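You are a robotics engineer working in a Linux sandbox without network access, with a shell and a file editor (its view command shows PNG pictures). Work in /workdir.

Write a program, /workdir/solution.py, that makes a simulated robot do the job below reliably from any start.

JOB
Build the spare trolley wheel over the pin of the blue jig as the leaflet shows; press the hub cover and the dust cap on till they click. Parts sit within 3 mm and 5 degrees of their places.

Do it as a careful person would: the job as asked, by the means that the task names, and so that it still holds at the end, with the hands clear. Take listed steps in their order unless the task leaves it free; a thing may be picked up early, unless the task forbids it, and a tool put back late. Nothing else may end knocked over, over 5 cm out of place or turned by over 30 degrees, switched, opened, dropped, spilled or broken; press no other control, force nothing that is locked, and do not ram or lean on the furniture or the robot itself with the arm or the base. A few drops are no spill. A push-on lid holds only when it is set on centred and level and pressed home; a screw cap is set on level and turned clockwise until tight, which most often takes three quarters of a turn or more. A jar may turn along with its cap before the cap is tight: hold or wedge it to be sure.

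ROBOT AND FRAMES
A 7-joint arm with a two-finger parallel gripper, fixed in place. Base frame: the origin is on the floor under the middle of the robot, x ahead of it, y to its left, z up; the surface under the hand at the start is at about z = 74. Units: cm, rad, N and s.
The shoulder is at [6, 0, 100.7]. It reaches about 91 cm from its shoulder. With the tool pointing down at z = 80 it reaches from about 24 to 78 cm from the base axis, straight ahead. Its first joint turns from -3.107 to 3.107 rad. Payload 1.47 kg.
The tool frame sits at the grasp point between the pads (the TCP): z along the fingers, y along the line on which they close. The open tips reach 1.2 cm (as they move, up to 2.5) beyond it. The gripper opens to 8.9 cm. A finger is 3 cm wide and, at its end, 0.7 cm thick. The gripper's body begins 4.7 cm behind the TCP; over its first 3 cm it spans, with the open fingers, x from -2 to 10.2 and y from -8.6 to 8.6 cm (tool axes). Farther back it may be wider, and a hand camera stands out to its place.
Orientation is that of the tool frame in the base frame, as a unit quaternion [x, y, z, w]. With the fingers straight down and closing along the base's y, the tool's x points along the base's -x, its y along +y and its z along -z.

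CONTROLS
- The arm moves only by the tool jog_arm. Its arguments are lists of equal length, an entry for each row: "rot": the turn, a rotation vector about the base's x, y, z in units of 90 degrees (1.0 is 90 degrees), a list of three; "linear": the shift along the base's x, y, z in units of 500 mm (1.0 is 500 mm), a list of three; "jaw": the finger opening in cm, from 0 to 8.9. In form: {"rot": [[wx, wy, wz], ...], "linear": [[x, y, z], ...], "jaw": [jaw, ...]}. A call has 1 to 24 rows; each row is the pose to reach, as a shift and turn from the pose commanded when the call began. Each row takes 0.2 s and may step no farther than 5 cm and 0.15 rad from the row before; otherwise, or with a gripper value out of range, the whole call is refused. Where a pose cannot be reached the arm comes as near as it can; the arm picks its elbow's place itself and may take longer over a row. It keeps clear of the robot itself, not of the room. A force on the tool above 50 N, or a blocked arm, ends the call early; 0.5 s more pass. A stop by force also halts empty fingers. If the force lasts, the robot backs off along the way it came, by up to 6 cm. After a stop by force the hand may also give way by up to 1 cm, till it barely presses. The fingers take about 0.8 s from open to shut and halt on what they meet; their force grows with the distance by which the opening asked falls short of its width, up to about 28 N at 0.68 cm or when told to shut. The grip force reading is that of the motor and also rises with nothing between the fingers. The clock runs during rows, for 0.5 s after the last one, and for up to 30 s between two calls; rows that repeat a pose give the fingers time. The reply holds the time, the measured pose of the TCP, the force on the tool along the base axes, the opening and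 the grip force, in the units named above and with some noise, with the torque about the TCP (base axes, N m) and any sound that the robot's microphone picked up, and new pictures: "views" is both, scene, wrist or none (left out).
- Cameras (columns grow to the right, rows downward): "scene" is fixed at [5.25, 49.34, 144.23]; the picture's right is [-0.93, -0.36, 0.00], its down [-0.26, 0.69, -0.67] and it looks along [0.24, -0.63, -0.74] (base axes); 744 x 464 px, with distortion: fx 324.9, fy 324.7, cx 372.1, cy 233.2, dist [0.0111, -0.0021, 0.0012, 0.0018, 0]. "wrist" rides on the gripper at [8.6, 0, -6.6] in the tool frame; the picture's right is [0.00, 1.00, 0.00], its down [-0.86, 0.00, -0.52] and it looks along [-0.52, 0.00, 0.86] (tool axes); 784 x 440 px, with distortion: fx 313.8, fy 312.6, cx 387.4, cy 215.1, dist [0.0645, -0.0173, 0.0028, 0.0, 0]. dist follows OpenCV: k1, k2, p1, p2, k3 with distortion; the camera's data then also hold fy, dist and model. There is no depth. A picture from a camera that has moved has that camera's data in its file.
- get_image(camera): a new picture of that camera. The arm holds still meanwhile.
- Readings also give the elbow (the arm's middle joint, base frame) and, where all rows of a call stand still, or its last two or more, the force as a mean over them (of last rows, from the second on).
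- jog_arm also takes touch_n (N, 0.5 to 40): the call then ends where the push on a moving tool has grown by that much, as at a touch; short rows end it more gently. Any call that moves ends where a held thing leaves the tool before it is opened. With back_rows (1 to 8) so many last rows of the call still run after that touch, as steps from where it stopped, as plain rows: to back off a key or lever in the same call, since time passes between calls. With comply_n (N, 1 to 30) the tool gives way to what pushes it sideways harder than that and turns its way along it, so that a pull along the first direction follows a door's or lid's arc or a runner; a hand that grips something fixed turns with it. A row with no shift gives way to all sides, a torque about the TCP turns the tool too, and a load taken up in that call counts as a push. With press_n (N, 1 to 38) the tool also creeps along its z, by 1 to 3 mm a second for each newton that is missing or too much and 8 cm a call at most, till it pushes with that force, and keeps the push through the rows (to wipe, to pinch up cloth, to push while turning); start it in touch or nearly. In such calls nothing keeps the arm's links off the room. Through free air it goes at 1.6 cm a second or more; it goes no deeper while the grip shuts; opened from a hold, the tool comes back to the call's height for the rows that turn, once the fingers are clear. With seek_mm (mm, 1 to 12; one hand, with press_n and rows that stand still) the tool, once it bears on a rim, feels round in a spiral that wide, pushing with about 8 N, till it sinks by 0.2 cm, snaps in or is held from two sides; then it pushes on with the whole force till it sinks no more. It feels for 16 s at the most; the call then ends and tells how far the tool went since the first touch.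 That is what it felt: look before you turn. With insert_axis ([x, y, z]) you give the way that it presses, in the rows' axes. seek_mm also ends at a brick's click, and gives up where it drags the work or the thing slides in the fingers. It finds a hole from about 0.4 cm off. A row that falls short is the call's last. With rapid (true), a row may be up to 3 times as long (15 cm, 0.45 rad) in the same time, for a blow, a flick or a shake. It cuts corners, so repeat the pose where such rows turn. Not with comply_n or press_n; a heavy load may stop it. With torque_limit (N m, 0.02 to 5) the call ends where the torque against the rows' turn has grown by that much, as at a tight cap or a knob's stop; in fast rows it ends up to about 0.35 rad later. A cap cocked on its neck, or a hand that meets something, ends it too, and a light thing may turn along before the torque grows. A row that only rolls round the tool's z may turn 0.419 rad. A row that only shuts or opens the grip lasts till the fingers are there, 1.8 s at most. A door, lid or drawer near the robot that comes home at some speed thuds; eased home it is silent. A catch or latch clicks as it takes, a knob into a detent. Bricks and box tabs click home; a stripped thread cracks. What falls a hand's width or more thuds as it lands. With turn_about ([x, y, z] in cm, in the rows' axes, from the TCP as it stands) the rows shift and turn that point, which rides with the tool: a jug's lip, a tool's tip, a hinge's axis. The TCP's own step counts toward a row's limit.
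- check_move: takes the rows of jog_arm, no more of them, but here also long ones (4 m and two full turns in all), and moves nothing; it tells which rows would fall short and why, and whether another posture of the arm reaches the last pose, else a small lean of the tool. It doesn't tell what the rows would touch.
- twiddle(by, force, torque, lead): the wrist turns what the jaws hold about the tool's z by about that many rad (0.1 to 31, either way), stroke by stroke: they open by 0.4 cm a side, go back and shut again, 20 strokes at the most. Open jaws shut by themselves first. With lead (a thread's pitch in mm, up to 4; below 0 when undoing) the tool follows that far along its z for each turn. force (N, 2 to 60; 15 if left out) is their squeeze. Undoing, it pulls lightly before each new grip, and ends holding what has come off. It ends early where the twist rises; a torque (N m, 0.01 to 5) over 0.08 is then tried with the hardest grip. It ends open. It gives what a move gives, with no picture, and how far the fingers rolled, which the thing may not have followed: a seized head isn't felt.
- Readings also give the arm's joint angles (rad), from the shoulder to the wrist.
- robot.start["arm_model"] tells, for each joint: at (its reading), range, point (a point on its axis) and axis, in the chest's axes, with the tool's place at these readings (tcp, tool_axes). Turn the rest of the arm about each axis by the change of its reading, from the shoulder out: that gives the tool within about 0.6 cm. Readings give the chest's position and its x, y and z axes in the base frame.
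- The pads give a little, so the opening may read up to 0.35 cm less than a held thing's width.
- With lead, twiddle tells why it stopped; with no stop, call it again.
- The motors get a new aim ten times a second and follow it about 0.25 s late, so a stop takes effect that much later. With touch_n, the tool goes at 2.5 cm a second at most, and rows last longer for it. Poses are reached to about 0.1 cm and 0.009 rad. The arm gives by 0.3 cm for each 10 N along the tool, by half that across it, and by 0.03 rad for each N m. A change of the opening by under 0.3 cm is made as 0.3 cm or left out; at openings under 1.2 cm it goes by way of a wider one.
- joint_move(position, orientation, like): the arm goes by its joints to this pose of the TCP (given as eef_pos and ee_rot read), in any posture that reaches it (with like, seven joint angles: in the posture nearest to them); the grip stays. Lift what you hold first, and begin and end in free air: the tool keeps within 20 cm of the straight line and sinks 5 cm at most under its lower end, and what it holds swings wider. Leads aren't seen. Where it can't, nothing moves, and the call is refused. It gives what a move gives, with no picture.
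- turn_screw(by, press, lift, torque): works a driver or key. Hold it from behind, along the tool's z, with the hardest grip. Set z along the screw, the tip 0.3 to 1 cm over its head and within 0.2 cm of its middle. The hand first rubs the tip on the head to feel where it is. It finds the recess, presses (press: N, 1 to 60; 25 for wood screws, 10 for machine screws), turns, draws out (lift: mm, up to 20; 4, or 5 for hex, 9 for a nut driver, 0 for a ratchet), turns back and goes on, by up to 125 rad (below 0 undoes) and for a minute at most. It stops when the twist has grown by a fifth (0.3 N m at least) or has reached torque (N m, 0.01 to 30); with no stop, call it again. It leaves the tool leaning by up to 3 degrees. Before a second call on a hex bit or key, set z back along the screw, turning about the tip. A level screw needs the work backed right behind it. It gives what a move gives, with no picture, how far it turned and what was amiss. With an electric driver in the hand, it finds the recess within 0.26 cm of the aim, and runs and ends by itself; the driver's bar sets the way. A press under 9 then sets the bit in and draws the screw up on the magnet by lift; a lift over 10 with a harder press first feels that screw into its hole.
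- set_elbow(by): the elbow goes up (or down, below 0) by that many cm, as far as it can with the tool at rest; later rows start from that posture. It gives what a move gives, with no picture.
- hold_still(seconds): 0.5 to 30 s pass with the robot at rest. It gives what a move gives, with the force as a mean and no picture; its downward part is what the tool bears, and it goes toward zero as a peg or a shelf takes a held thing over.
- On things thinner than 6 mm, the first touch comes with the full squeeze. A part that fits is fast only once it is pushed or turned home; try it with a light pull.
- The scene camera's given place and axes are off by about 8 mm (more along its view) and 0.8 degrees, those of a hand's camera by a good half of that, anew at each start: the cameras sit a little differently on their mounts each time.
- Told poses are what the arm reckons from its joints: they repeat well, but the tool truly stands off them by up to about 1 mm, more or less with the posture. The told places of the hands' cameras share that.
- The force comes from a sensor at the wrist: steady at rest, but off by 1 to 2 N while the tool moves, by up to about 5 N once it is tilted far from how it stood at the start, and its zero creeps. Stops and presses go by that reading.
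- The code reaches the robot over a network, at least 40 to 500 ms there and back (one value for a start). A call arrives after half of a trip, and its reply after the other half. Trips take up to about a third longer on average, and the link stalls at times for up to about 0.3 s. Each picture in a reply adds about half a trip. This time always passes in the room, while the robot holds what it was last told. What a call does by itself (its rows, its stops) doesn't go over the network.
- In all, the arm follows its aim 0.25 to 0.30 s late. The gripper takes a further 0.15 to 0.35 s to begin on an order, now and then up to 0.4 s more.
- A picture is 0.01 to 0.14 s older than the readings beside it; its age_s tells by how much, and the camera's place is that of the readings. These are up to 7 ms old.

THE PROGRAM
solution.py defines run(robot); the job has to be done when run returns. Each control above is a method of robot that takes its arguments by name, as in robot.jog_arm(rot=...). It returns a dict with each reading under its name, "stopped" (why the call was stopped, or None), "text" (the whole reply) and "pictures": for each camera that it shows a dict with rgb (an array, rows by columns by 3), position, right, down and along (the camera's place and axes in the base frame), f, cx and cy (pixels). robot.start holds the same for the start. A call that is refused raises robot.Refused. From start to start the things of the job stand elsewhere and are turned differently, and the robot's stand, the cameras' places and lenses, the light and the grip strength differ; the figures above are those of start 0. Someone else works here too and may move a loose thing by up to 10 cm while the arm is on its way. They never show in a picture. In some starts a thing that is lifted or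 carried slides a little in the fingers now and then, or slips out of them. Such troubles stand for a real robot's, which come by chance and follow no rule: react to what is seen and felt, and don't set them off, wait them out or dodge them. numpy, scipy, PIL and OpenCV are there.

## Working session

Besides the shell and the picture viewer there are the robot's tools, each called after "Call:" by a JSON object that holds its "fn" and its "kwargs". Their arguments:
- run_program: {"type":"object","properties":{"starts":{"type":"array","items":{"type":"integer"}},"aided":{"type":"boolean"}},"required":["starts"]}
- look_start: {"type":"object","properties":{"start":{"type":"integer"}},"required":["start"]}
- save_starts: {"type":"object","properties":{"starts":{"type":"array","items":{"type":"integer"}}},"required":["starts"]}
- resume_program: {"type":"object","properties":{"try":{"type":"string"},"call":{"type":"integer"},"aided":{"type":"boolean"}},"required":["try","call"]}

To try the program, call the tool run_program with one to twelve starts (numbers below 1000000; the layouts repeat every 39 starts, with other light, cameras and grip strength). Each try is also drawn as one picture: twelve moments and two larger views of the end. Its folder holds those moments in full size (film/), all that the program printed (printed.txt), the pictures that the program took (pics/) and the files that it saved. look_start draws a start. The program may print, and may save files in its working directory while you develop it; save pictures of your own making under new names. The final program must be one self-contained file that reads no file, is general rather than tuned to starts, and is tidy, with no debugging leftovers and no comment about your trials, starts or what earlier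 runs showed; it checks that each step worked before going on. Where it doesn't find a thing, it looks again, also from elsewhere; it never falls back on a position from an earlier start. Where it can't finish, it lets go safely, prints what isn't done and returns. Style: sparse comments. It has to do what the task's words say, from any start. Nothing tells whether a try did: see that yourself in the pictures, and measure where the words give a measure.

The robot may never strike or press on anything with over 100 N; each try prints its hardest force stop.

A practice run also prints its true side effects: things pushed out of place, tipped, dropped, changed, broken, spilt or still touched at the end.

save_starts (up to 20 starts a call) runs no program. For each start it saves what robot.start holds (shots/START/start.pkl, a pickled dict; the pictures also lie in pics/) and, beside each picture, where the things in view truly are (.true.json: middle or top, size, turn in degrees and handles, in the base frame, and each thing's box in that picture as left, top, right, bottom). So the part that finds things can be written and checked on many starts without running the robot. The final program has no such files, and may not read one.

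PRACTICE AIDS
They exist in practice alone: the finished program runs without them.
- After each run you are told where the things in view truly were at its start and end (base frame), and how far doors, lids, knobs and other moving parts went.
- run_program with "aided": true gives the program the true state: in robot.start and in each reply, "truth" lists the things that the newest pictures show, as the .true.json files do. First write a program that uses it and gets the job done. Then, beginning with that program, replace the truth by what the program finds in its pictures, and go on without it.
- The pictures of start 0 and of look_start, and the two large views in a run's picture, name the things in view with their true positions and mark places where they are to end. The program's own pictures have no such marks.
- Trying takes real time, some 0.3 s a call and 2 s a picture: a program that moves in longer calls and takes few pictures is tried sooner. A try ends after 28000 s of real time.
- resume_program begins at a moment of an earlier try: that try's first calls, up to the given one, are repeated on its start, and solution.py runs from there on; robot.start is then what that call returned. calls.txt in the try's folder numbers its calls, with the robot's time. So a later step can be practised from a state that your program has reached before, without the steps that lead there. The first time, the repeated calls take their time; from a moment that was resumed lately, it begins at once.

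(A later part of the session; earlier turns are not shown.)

View /workdir/tmp/b.png

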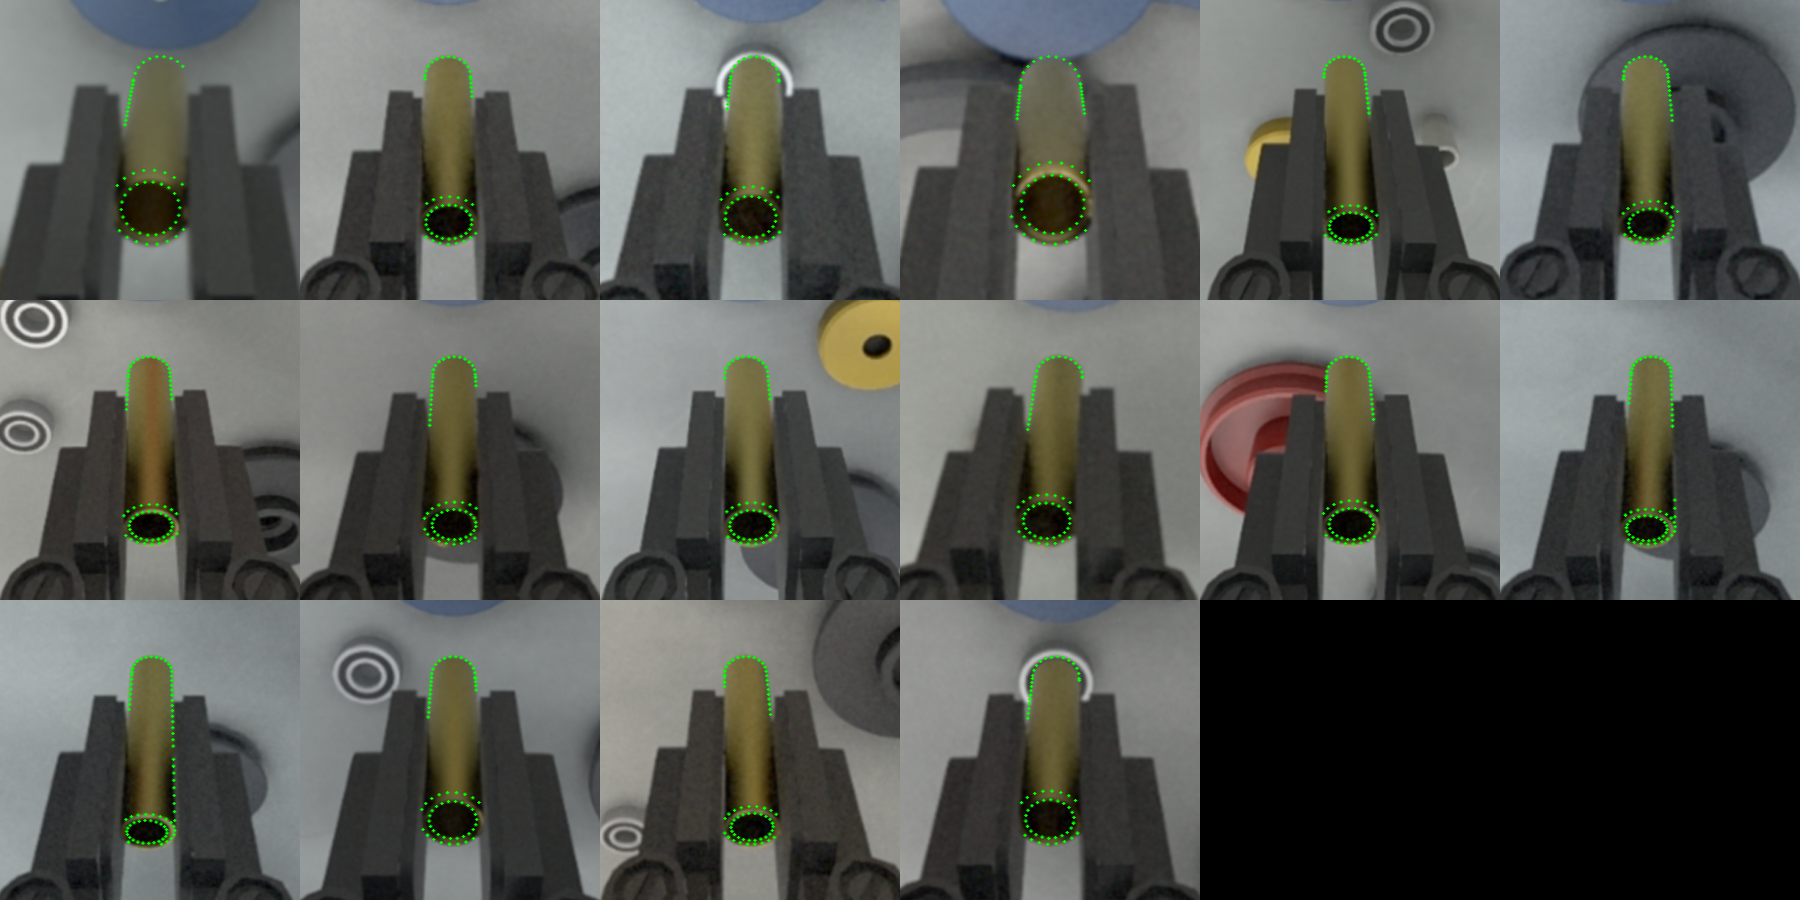

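```bash
cd /workdir && cat build.sh && wc -l src/*.py && cat src/a_vision.py
```

```text
#!/bin/bash
# usage: build.sh [final | extra.py]
cd /workdir
if [ "$1" = final ]; then cat src/[a-x]_*.py | grep -v '#DEV$' > solution.py
else cat src/[a-y]_*.py $1 > solution.py; fi
python -m py_compile solution.py
  294 src/a_vision.py
  111 src/b_find.py
   76 src/c_arm.py
  358 src/d_job.py
   27 src/y_dev.py
  866 total
"""Builds the spare trolley wheel over the pin of the blue jig. Units: cm, rad, N."""
from functools import cached_property

import cv2
import numpy as np
from scipy.optimize import least_squares
from scipy.signal import fftconvolve
from scipy.spatial.transform import Rotation

UP = np.array([0.0, 0.0, 1.0])

# Half sections (radius, height) of the round things; a trailing 0 marks a corner that shows no clear edge.
SECTION = {
    'jig': [(0, 0, 0), (3.59, 0), (3.59, 1.12), (3.5, 1.2, 0), (0.4, 1.2), (0.4, 6.25, 0), (0.175, 7.0), (0, 7.0, 0)],
    'sleeve': [(0.43, 0, 0), (0.6, 0), (0.6, 5.03), (0.56, 5.08, 0), (0.43, 5.06)],
    'bearing': [(0.63, 0.08, 0), (1.6, 0.05), (1.6, 0.92, 0), (1.53, 1), (1.3, 0.99), (0.9, 0.99), (0.71, 1), (0.63, 0.9, 0)],
    'spacer': [(0.64, 0, 0), (0.9, 0.02), (0.9, 2.52), (0.85, 2.57, 0), (0.64, 2.53)],
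    'dish': [(1.64, 0, 0), (2.2, 0, 0), (2.2, 0.42, 0), (4.95, 0.42), (4.95, 0.7), (4.5, 0.7), (4.5, 1.82), (4.31, 2),
             (4.09, 2), (4.09, 0.71), (2, 0.7), (2, 2.86), (1.85, 3.01), (0.97, 3.01), (0.97, 1.1), (1.64, 1, 0)],
    'tyre': [(4.68, 0, 0), (5.6, 0, 0), (6.06, 0.31), (6.26, 1.23), (6.05, 2.15), (5.6, 2.46), (4.7, 2.46),
             (4.555, 2.3), (4.555, 0.12)],
    'cover': [(4.1, 0, 0), (4.45, 0, 0), (4.45, 1.2, 0), (4.93, 1.2), (4.94, 1.47), (4.85, 1.58, 0), (2.2, 1.58),
              (2.2, 2.51), (2.09, 2.6), (1.76, 2.6), (1.64, 2.49), (1.64, 1.58), (0.97, 1.57), (0.97, 1.2), (4.1, 1.2, 0)],
    'cap': [(2.25, 0, 0), (2.53, 0.03), (2.535, 1.19), (2.43, 1.31, 0), (0.66, 1.32), (0.66, 1.1), (2.25, 1.1, 0)],
}
CELL = 0.02
SWELL = 0.015
AHEAD = 0.15


def unit(v):
    return v / (np.linalg.norm(v, axis=-1, keepdims=True) + 1e-12)


def turn(vector):
    return Rotation.from_rotvec(vector).as_matrix()


def cross_axes(axis):
    a = unit(np.cross([0, 1, 0] if abs(axis[1]) < 0.8 else [1, 0, 0], axis))
    return a, np.cross(axis, a)


def angle_between(a, b):
    return float(np.arccos(np.clip(np.dot(a, b), -1, 1)))


def tip_reach(opening):
    """How far the finger tips stand beyond the TCP; they move on an arc."""
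    return np.sqrt(5.5 ** 2 - (opening / 2 - 0.9) ** 2) - 3.0


def solid_mask(section):
    mask = np.zeros((450, 350), np.uint8)
    corners = np.array([(p[0], p[1] + 0.5) for p in section]) / CELL
    cv2.fillPoly(mask, [np.round(corners * 16).astype(np.int32)], 1, shift=4)
    return cv2.erode(mask, np.ones((3, 3))) > 0


SOLID = {kind: solid_mask(section) for kind, section in SECTION.items()}
RADIUS = {kind: max(p[0] for p in section) for kind, section in SECTION.items()}
HEIGHT = {kind: max(p[1] for p in section) for kind, section in SECTION.items()}


class Body:
    """A round thing: the middle of its underside and its axis, with how well a picture bore it out."""

    def __init__(self, kind, base, axis=UP, match=0.0):
        self.kind, self.base, self.axis, self.match = kind, np.array(base, float), unit(np.array(axis, float)), match

    @property
    def middle(self):
        return self.base + self.axis * HEIGHT[self.kind] / 2

    @property
    def tilt(self):
        return angle_between(self.axis, UP)

    def moved(self, rotation, shift):
        return Body(self.kind, rotation @ self.base + shift, rotation @ self.axis, self.match)

    def tipped(self, spin):
        axis = turn(spin) @ self.axis
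        return Body(self.kind, self.middle - axis * HEIGHT[self.kind] / 2, axis)

    def hides(self, points, eye):
        way = unit(eye - points)
        reach = np.hypot(RADIUS[self.kind], HEIGHT[self.kind] / 2)
        nearest = ((self.middle - points) * way).sum(1)
        close = np.linalg.norm(points + way * nearest[:, None] - self.middle, axis=1) < reach
        steps = np.maximum(nearest[close] - reach, 0.04)[:, None] + np.arange(0, 2 * reach, 0.07)
        q = (points[close] - self.base)[:, None] + way[close, None] * steps[..., None]
        z = q @ self.axis
        r = np.sqrt(np.maximum((q * q).sum(-1) - z * z, 0))
        rows = np.clip(np.round((z + 0.5) / CELL), 0, 449).astype(int)
        columns = np.minimum(np.round(r / CELL), 349).astype(int)
        hidden = np.zeros(len(points), bool)
        hidden[close] = SOLID[self.kind][rows, columns].any(1)
        return hidden

    def outline(self, eye):
        """Points and tangents of the rims and of the side outlines as seen from eye."""
        a, b = cross_axes(self.axis)
        section = SECTION[self.kind]
        points, tangents = [], []
        for corner in section:
            if len(corner) == 2:
                t = np.linspace(0, 2 * np.pi, int(16 + 14 * corner[0]), endpoint=False)[:, None]
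                points.append(self.base + self.axis * corner[1] + corner[0] * (np.cos(t) * a + np.sin(t) * b))
                tangents.append(np.cos(t) * b - np.sin(t) * a)
        sideways = eye - self.base - self.axis * ((eye - self.base) @ self.axis)
        for low, high in zip(section, section[1:]):
            if high[1] - low[1] > 0.8 and abs(high[0] - low[0]) < 0.02 and np.linalg.norm(sideways) > 1.5 * low[0] + 1:
                c = low[0] / np.linalg.norm(sideways)
                z = np.arange(low[1] + 0.2, high[1] - 0.1, 0.2)[:, None]
                for side in (-1, 1):
                    out = c * unit(sideways) + side * np.sqrt(1 - c * c) * np.cross(self.axis, unit(sideways))
                    points.append(self.base + self.axis * z + low[0] * out)
                    tangents.append(np.tile(self.axis, (len(z), 1)))
        return np.vstack(points), np.vstack(tangents)


class View:
    """A picture of the hand camera, with the camera's corrected pose and the tool's pose."""

    def __init__(self, picture, mount, correction, opening):
        self.lens = {key: picture[key] for key in ('f', 'fy', 'cx', 'cy', 'dist')}
        u, _, vt = np.linalg.svd(np.array([picture['right'], picture['down'], picture['along']]).T)
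        self.told_axes, self.told_eye = u @ vt, np.array(picture['position'], float)
        self.tool_axes = self.told_axes @ mount[0].T
        self.tool = self.told_eye - self.tool_axes @ mount[1]
        self.opening = opening
        self.rgb = cv2.GaussianBlur(picture['rgb'].astype(np.float32), (0, 0), 0.6)
        self.tone = np.sqrt(self.rgb + 4) * 16
        self.grey = np.zeros(3, np.float32)
        colours = self.colour(self.rgb[::6, ::6]).reshape(-1, 3)
        self.grey = np.median(colours[(abs(colours[:, :2]) < 0.17).all(1) & (colours[:, 2] > np.log(55))], 0)
        self.correct(correction)

    def colour(self, rgb):
        red, green, blue = np.moveaxis(np.log(rgb + 5), -1, 0)
        return np.stack([red - green, blue - green, green], -1) - self.grey

    def correct(self, correction):
        self.eye = self.told_eye + self.told_axes @ correction[:3]
        self.axes = self.told_axes @ turn(correction[3:6])

    def project(self, points):
        q = (points - self.eye) @ self.axes
        depth = np.maximum(q[..., 2], 1e-3)
        x, y = q[..., 0] / depth, q[..., 1] / depth
        r2 = np.minimum(x * x + y * y, 3)
        k1, k2, p1, p2, k3 = self.lens['dist']
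        gain = 1 + r2 * (k1 + r2 * (k2 + r2 * k3))
        u = x * gain + 2 * p1 * x * y + p2 * (r2 + 2 * x * x)
        v = y * gain + 2 * p2 * x * y + p1 * (r2 + 2 * y * y)
        return np.stack([self.lens['f'] * u + self.lens['cx'], self.lens['fy'] * v + self.lens['cy']], -1)

    @staticmethod
    def sample(image, pixels):
        flat = np.clip(pixels.reshape(-1, 2), -9, 9999).astype(np.float32)
        grid = np.resize(flat, (-(-len(flat) // 1000), 1000, 2))
        values = cv2.remap(image, grid, None, cv2.INTER_LINEAR, borderMode=cv2.BORDER_REPLICATE)
        return values.reshape((-1,) + image.shape[2:])[:len(flat)].reshape(pixels.shape[:-1] + image.shape[2:])

    def shows(self, points, margin=0.06):
        """Which points lie in the picture and not behind a finger."""
        pixels = self.project(points)
        seen = (pixels > 4).all(-1) & (pixels < np.array(self.rgb.shape[1::-1]) - 5).all(-1)
        eye = (self.eye - self.tool) @ self.tool_axes
        ray = (points - self.eye) @ self.tool_axes + 1e-9
        half, tip = self.opening / 2, tip_reach(self.opening)
        for side in (-1, 1):
            for depth, thick, start in ((1.55, 0.7, 0), (1.55, 1.25, 1.9), (1.7, 2.9, 4.3), (1.7, 4.5, 5.6)):
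                low = np.array([-depth, min(side * half, side * (half + thick)), -9]) - margin
                high = np.array([depth, max(side * half, side * (half + thick)), tip - start]) + margin
                a, b = (low - eye) / ray, (high - eye) / ray
                enter, leave = np.minimum(a, b).max(-1), np.maximum(a, b).min(-1)
                seen &= ~((enter < leave) & (enter < 1) & (leave > 0))
        return seen

    def outline(self, body, others=()):
        points, tangents = body.outline(self.eye)
        keep = self.shows(points)
        for solid in (body, *others):
            keep[keep] = ~solid.hides(points[keep], self.eye)
        points, tangents = points[keep], tangents[keep]
        along = unit(self.project(points + 0.01 * tangents) - self.project(points))
        return points, np.stack([along[:, 1], -along[:, 0]], -1)

    def edges(self, pixels, normals, span):
        """Offset along each normal to the likeliest edge within span pixels, and its contrast."""
        steps = np.arange(-np.ceil(span) - 1, np.ceil(span) + 1.01, 0.25)
        line = pixels[:, None] + normals[:, None] * steps[:, None]
        along = np.stack([-normals[:, 1], normals[:, 0]], -1)[:, None]
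        tone = sum(self.sample(self.tone, line + k * along) for k in (-1.2, 0, 1.2)) / 3
        slope, steps = np.linalg.norm(tone[:, 4:] - tone[:, :-4], axis=-1), steps[3:-3]
        inner = slope[:, 1:-1]
        peaks = inner * (inner > slope[:, :-2]) * (inner >= slope[:, 2:])
        k = (peaks * np.exp(-0.5 * (steps / span) ** 2)).argmax(1)
        n = np.arange(len(k))
        before, top, after = slope[n, k], slope[n, k + 1], slope[n, k + 2]
        return steps[k] + 0.25 * np.clip(0.5 * (before - after) / (before - 2 * top + after - 1e-9), -0.5, 0.5), peaks[n, k]

    @cached_property
    def slopes(self):
        tone = cv2.GaussianBlur(self.tone, (0, 0), 1.0)
        return cv2.Sobel(tone, -1, 1, 0) / 8, cv2.Sobel(tone, -1, 0, 1) / 8


def edge_weight(contrast):
    return np.clip((contrast - 2) / 10, 0, 1)


def refine(views, guess, spread, lean=1e-4, others=(), spans=(3, 2, 1.3, 1, 1)):
    """Fits a body's outline to the edges. spread (matrix or per axis) and lean say how far it may be from guess."""
    spread = np.diag(spread) if np.ndim(spread) == 1 else spread
    spin = lean * np.array(cross_axes(guess.axis))
    body, state = guess, np.zeros(5)
    for span in spans:
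        rows, misses, weights = [], [], []
        for view in views:
            points, normals = view.outline(body, others)
            if len(points) < 8:
                continue
            pixels = view.project(points)
            offset, contrast = view.edges(pixels, normals, span)
            # The last move swells the outline: blur makes small things look larger or smaller, not nearer.
            swell = SWELL * unit(np.cross(body.axis, np.cross(points - body.base, body.axis)))
            moves = [*spread, *(np.cross(w, points - body.middle) for w in spin), swell]
            rows.append(np.stack([((view.project(points + 1e-3 * m) - pixels) * normals).sum(1) * 1e3 for m in moves], 1))
            misses.append(offset)
            weights.append(edge_weight(contrast))
        if not rows:
            return Body(guess.kind, guess.base, guess.axis)
        rows, misses, weights = np.vstack(rows), np.concatenate(misses), np.concatenate(weights)
        step = np.zeros(6)
        for scale in (0.6, 0.4, 0.3, 0.3):
            w = 2 * weights / (1 + ((misses - rows @ step) / (scale * span)) ** 2) ** 2
            step = np.linalg.solve(rows.T @ (rows * w[:, None]) + np.eye(6), rows.T @ (w * misses) - np.r_[state, 0])
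        state = state + step[:5]
        axis = turn(state[3:] @ spin) @ guess.axis
        match = float(np.mean(weights * np.exp(-0.5 * ((misses - rows @ step) / 0.45) ** 2)))
        body = Body(guess.kind, guess.middle + state[:3] @ spread - axis * HEIGHT[guess.kind] / 2, axis, match)
    return body


def search(view, guess, shifts, others=(), count=3):
    """The few shifts of guess that lay its outline best on the picture's edges."""
    points, normals = view.outline(guess, others)
    if len(points) < 8:
        return [Body(guess.kind, guess.base, guess.axis)]
    thin = slice(None, None, max(1, len(points) // 110))
    points, normals = points[thin], normals[thin]
    pixels = view.project(points[None] + shifts[:, None])
    du, dv = (view.sample(slope, pixels) for slope in view.slopes)
    across = np.linalg.norm(du * normals[:, :1] + dv * normals[:, 1:], axis=-1)
    along = np.linalg.norm(dv * normals[:, :1] - du * normals[:, 1:], axis=-1)
    score = np.sqrt(np.clip(across - along, 0, 15)).mean(1)
    found = []
    for _ in range(count):
        best = shifts[score.argmax()]
        found.append(Body(guess.kind, guess.base + best, guess.axis, score.max()))
        score[np.linalg.norm(shifts - best, axis=1) < 0.25] = -1
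    return found


def shift_grid(first, second, step):
    counts = [2 * int(np.linalg.norm(v) / step) + 1 for v in (first, second)]
    i, j = np.meshgrid(*[np.linspace(-1, 1, n) * (n > 1) for n in counts])
    return i.reshape(-1, 1) * first + j.reshape(-1, 1) * second


def best_of(bodies):
    return max(bodies, key=lambda body: body.match)


def locate(view, guess, within, others=(), rise=0.02, lean=1e-4):
    """Finds a body that is at about the height of guess and within that many cm of it."""
    step = max(np.linalg.norm(guess.base - view.eye) / view.lens['f'] * 1.3, within / 25)
    starts = search(view, guess, shift_grid(np.array([within, 0, 0]), np.array([0, within, 0]), step), others)
    return best_of(refine([view], start, (0.3, 0.3, rise), lean, others, (2, 1.3, 1, 1)) for start in starts)


def locate_held(view, guess):
    """Finds a gripped body, which may have slid down between the pads and tipped about their closing line."""
    across = view.tool_axes[:, 1]
    ahead = np.cross(UP, across)
    spread = np.array([AHEAD * ahead, 0.05 * across, 0.15 * UP])
    fit = lambda start: refine([view], start, spread, 0.04, (), (2, 1.3, 1, 1))
    shifts = shift_grid(ahead * 0.7, UP * 1.0, 0.06) - UP * 0.5
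    starts = [search(view, guess.tipped(across * angle), shifts, count=1)[0] for angle in np.arange(-0.6, 0.61, 0.06)]
    firm, slid = fit(guess), best_of(fit(start) for start in sorted(starts, key=lambda body: -body.match)[:4])
    return firm if firm.match > slid.match - 0.04 else fit(slid)
```

```bash
cd /workdir && cat src/b_find.py src/c_arm.py
```

```text
TABLE = 74.0
GRID = 0.14
# Mean and spread of log(R/G), log(B/G) and log(G), taken against the table.
COLOURS = {'table': ((0, 0.01, -0.1), (0.07, 0.08, 0.4)), 'blue': ((-0.35, 0.42, -0.5), (0.2, 0.2, 0.5)),
           'wood': ((0.29, -0.32, -0.35), (0.1, 0.15, 0.5)), 'hole': ((0.1, -0.2, -2.0), (0.3, 0.5, 0.7)),
           'white': ((0.03, -0.03, 0.3), (0.07, 0.08, 0.45)), 'grey': ((0, 0.03, -0.65), (0.1, 0.1, 0.45)),
           'steel': ((0.01, 0.02, 0), (0.1, 0.1, 0.5)), 'red': ((0.9, -0.05, -0.8), (0.35, 0.2, 0.6)),
           'yellow': ((0.25, -1, 0.1), (0.15, 0.4, 0.45))}
# What shows from above: rims (radius, height) and coloured rings (radius, height, colour).
RIMS = {'jig': [(3.59, 1.12)], 'sleeve': [(0.45, 5.05)], 'bearing': [(1.55, 1), (1.3, 1), (0.9, 1), (0.66, 1)],
        'spacer': [(0.9, 2.55), (0.64, 2.55)], 'dish': [(4.5, 1.9), (4.09, 2), (1.95, 3), (0.97, 3)],
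        'tyre': [(6.25, 1.3), (4.56, 2.3)], 'cover': [(4.94, 1.5), (2.2, 2.5), (1.64, 2.5)], 'cap': [(2.53, 1.2), (0.66, 1.3)]}
RINGS = {'jig': [(1.6, 1.2, 'blue'), (3, 1.2, 'blue')],
         'sleeve': [(1.9, 0, 'wood'), (0.15, 5.05, 'hole'), (4.3, -1.2, 'table')],
         'bearing': [(1.1, 1, 'grey'), (1.45, 1, 'steel'), (0.78, 1, 'steel'), (2.6, 0, 'table')],
         'spacer': [(0.77, 2.57, 'white'), (2.4, 0, 'table')],
         'dish': [(3.2, 1.4, 'red'), (1.45, 3, 'red')],
         'tyre': [(5.3, 2.4, 'grey'), (2.5, 0, 'table')],
         'cover': [(4.2, 1.58, 'grey'), (3, 1.58, 'grey')],
         'cap': [(1.6, 1.3, 'yellow'), (3.8, 0, 'table')]}


def ring_kernel(radius):
    n = int(radius + 3)
    z = np.arange(-n, n + 1)[:, None] + 1j * np.arange(-n, n + 1)
    ring = np.exp(-0.5 * ((abs(z) - radius) / 0.8) ** 2)
    return (ring / ring.sum()).astype(np.float32), np.exp(-2j * np.angle(z)).astype(np.complex64)


def likeness(colour, name):
    mean, spread = np.float32(COLOURS[name])
    return np.exp(-0.5 * (((colour - mean) / spread) ** 2).sum(-1))


class TopView:
    """A view laid flat on the table, in which round things are sought by their rims and colours."""

    def __init__(self, view):
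        self.eye = view.eye
        coarse = np.dstack(np.meshgrid(np.arange(10, 105.), np.arange(-85, 85.), [TABLE], indexing='ij'))
        inside = coarse[view.shows(coarse) & (np.linalg.norm(coarse - view.eye, axis=-1) < 1.7 * (view.eye[2] - TABLE))]
        self.corner = inside.min(0)[:2] - 1
        counts = ((inside.max(0)[:2] + 1 - self.corner) / GRID / 4).astype(int) * 4
        points = np.dstack(np.meshgrid(*[c + GRID * np.arange(n) for c, n in zip(self.corner, counts)], [TABLE], indexing='ij'))
        pixels = view.project(points)
        self.points = points[..., :2]
        self.valid = view.shows(points[2::4, 2::4], 0.15).repeat(4, 0).repeat(4, 1).astype(np.float32)
        tone = view.sample(view.tone, pixels)
        slope = ((cv2.Sobel(tone, -1, 0, 1) + 1j * cv2.Sobel(tone, -1, 1, 0)) ** 2).sum(-1) / 64
        self.grain = self.valid * slope / (abs(slope) + 1e-6) * edge_weight(np.sqrt(abs(slope)))
        self.colour = view.colour(view.sample(view.rgb, pixels))

    def ring_mean(self, plane, radius, height):
        zoom = (self.eye[2] - TABLE) / (self.eye[2] - height)
        ring, phase = ring_kernel(radius * zoom / GRID)
        total = fftconvolve(plane, ring * phase if np.iscomplexobj(plane) else ring, 'same').real
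        mean = np.maximum(total, 0) / np.maximum(cv2.filter2D(self.valid, -1, ring), 0.7)
        foot = (self.eye[1::-1] - self.corner[::-1]) / GRID
        return cv2.warpAffine(mean.astype(np.float32), np.c_[zoom * np.eye(2), foot * (1 - zoom)], plane.shape[::-1],
                              flags=cv2.WARP_INVERSE_MAP | cv2.INTER_LINEAR)

    def room(self, part):
        """For each point, the distance to anything but bare table and that part."""
        busy = (abs(self.grain) > 0.35) | (likeness(self.colour, 'table') < 0.03)
        busy = cv2.blur(busy.astype(np.float32), (5, 5)) > 0.4
        rays = part.outline(self.eye)[0] - self.eye
        shadow = (self.eye + rays * (TABLE - self.eye[2]) / rays[:, 2:])[:, :2]
        own = cv2.fillConvexPoly(np.zeros(busy.shape, np.uint8), cv2.convexHull(np.int32((shadow - self.corner)[:, ::-1] / GRID)), 1)
        bare = (~busy | (cv2.dilate(own, np.ones((13, 13))) > 0)) & (self.valid > 0)
        return cv2.distanceTransform(np.pad(np.uint8(bare), 1), cv2.DIST_L2, 5)[1:-1, 1:-1] * GRID

    def spots(self, kind, level, count):
        """The likeliest places of a thing whose underside is at that level, with their scores as match."""
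        rings = [self.ring_mean(self.valid * likeness(self.colour, name), r, level + h) for r, h, name in RINGS[kind]]
        score = np.prod(rings, 0) ** (1 / len(rings)) * np.mean([self.ring_mean(self.grain, r, level + h) for r, h in RIMS[kind]], 0)
        if kind == 'spacer':
            score *= 1 - self.ring_mean(self.grain, 1.42, level + 2.5) ** 2
        found = []
        for _ in range(count):
            best = np.unravel_index(score.argmax(), score.shape)
            found.append(Body(kind, [*self.points[best], level], match=float(score[best])))
            score[np.linalg.norm(self.points - self.points[best], axis=-1) < 2.6] = 0
        return found


def calibrate(views, jig):
    """The hand camera's shift and turn on its mount, and the jig, from several views of the jig."""
    marks = []
    for view in views:
        start = locate(view, jig, 2.0, rise=0.5)
        body = refine([view], start, (0.3, 0.3, 0.5), 0.02)
        if body.match > 0.35:
            points, normals = view.outline(body)
            pixels = view.project(points)
            offset, contrast = view.edges(pixels, normals, 1.3)
            model = (points - body.base) @ turn(np.cross(UP, body.axis))
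            marks.append((view, model, pixels + offset[:, None] * normals, normals, edge_weight(contrast)))

    def misses(state):
        found = [state[:3] / 0.5, state[3:6] / 0.01]
        for view, model, pixels, normals, weight in marks:
            view.correct(state[:6])
            found.append(weight * ((view.project(model + [*state[6:], TABLE]) - pixels) * normals).sum(1))
        return np.concatenate(found)

    state = least_squares(misses, [*np.zeros(6), *jig.base[:2]], loss='soft_l1', x_scale='jac').x
    for view in views:
        view.correct(state[:6])
    return state[:6], Body('jig', [*state[6:], TABLE], match=len(marks) / len(views))


SHOULDER = np.array([6.0, 0.0, 100.7])
OPEN = 8.9


def bearing_of(point):
    return float(np.arctan2(point[1] - SHOULDER[1], point[0] - SHOULDER[0]))


def attitude(yaw, lean=0.0):
    """Tool axes with the camera ahead along yaw and the fingers leaning that way from straight down."""
    return turn([0, 0, yaw]) @ turn([0, -lean, 0]) @ np.diag([1.0, -1.0, -1.0])


def spare_reach(place, axes):
    way = place - 24.67 * axes[:, 2] - SHOULDER
    along = way @ axes[:, 2]
    return 64.9 - np.hypot(along, np.linalg.norm(way - along * axes[:, 2]) - 7.6)


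class Arm:
    """Keeps track of the commanded pose, so that moves can be given in the base frame."""

    def __init__(self, robot):
        self.robot, self.jaw, self.clicks, self.swung = robot, OPEN, 0, False
        self.note(robot.start)
        self.place, self.axes = self.told
        picture = robot.start['pictures']['wrist']
        camera = np.array([picture['right'], picture['down'], picture['along']]).T
        self.mount = self.axes.T @ camera, self.axes.T @ (picture['position'] - self.place)
        self.correction = np.zeros(6)

    def note(self, reply):
        self.reply = reply
        self.told = np.array(reply['eef_pos'], float), Rotation.from_quat(reply['ee_rot']).as_matrix()
        self.force = np.array(reply.get('mean force') or reply['wrist_force'], float)
        self.width = reply['width']
        self.clicks += any(sound in reply['text'].partition('heard')[2] for sound in ('snap', 'click'))
        log('   ', CALLS[0], reply['time'], self.told[0], 'F', self.force, 'w', self.width, *extra(reply))  #DEV

    def swing(self, place, axes):
        """Goes by the joints into the posture with the elbow up."""
        self.note(self.robot.joint_move(position=place.tolist(), orientation=Rotation.from_matrix(axes).as_quat().tolist(),
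                                        like=[bearing_of(place), 0, 0, 1.8, 0, 1.3, 0]))
        self.place, self.axes, self.swung = place, axes, True

    def rows(self, poses, **options):
        """Runs up to 24 rows. Tells whether all of them were run."""
        spins = [Rotation.from_matrix(axes @ self.axes.T).as_rotvec() for _, axes in poses]
        self.note(self.robot.jog_arm(rot=[(spin / (np.pi / 2)).tolist() for spin in spins], jaw=[float(self.jaw)] * len(poses),
                                     linear=[((place - self.place) / 50).tolist() for place, _ in poses], **options))
        done = not self.reply['stopped'] and 'out of reach' not in self.reply['text']
        self.place, self.axes = poses[-1] if done else self.told
        return done

    def go(self, place, axes=None, step=3.0, **options):
        """Moves in a straight line, step cm a row. Tells whether it got there."""
        axes = self.axes if axes is None else axes
        spin = Rotation.from_matrix(axes @ self.axes.T).as_rotvec()
        count = int(max(np.linalg.norm(place - self.place) / step, np.linalg.norm(spin) / 0.12)) + 1
        poses = [(self.place + k * (place - self.place), turn(k * spin) @ self.axes) for k in np.arange(1, count + 1) / count]
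        return all(self.rows(poses[i:i + 24], **options) for i in range(0, count, 24))

    def grip(self, jaw):
        self.jaw = np.clip(jaw, 0, OPEN)
        self.rows([(self.place, self.axes)])

    def rest(self):
        self.note(self.robot.hold_still(seconds=0.5))
        return self.force

    def look(self):
        reply = self.robot.get_image(camera='wrist')
        keep(reply, self)  #DEV
        return View(reply['pictures']['wrist'], self.mount, self.correction, self.width)
```

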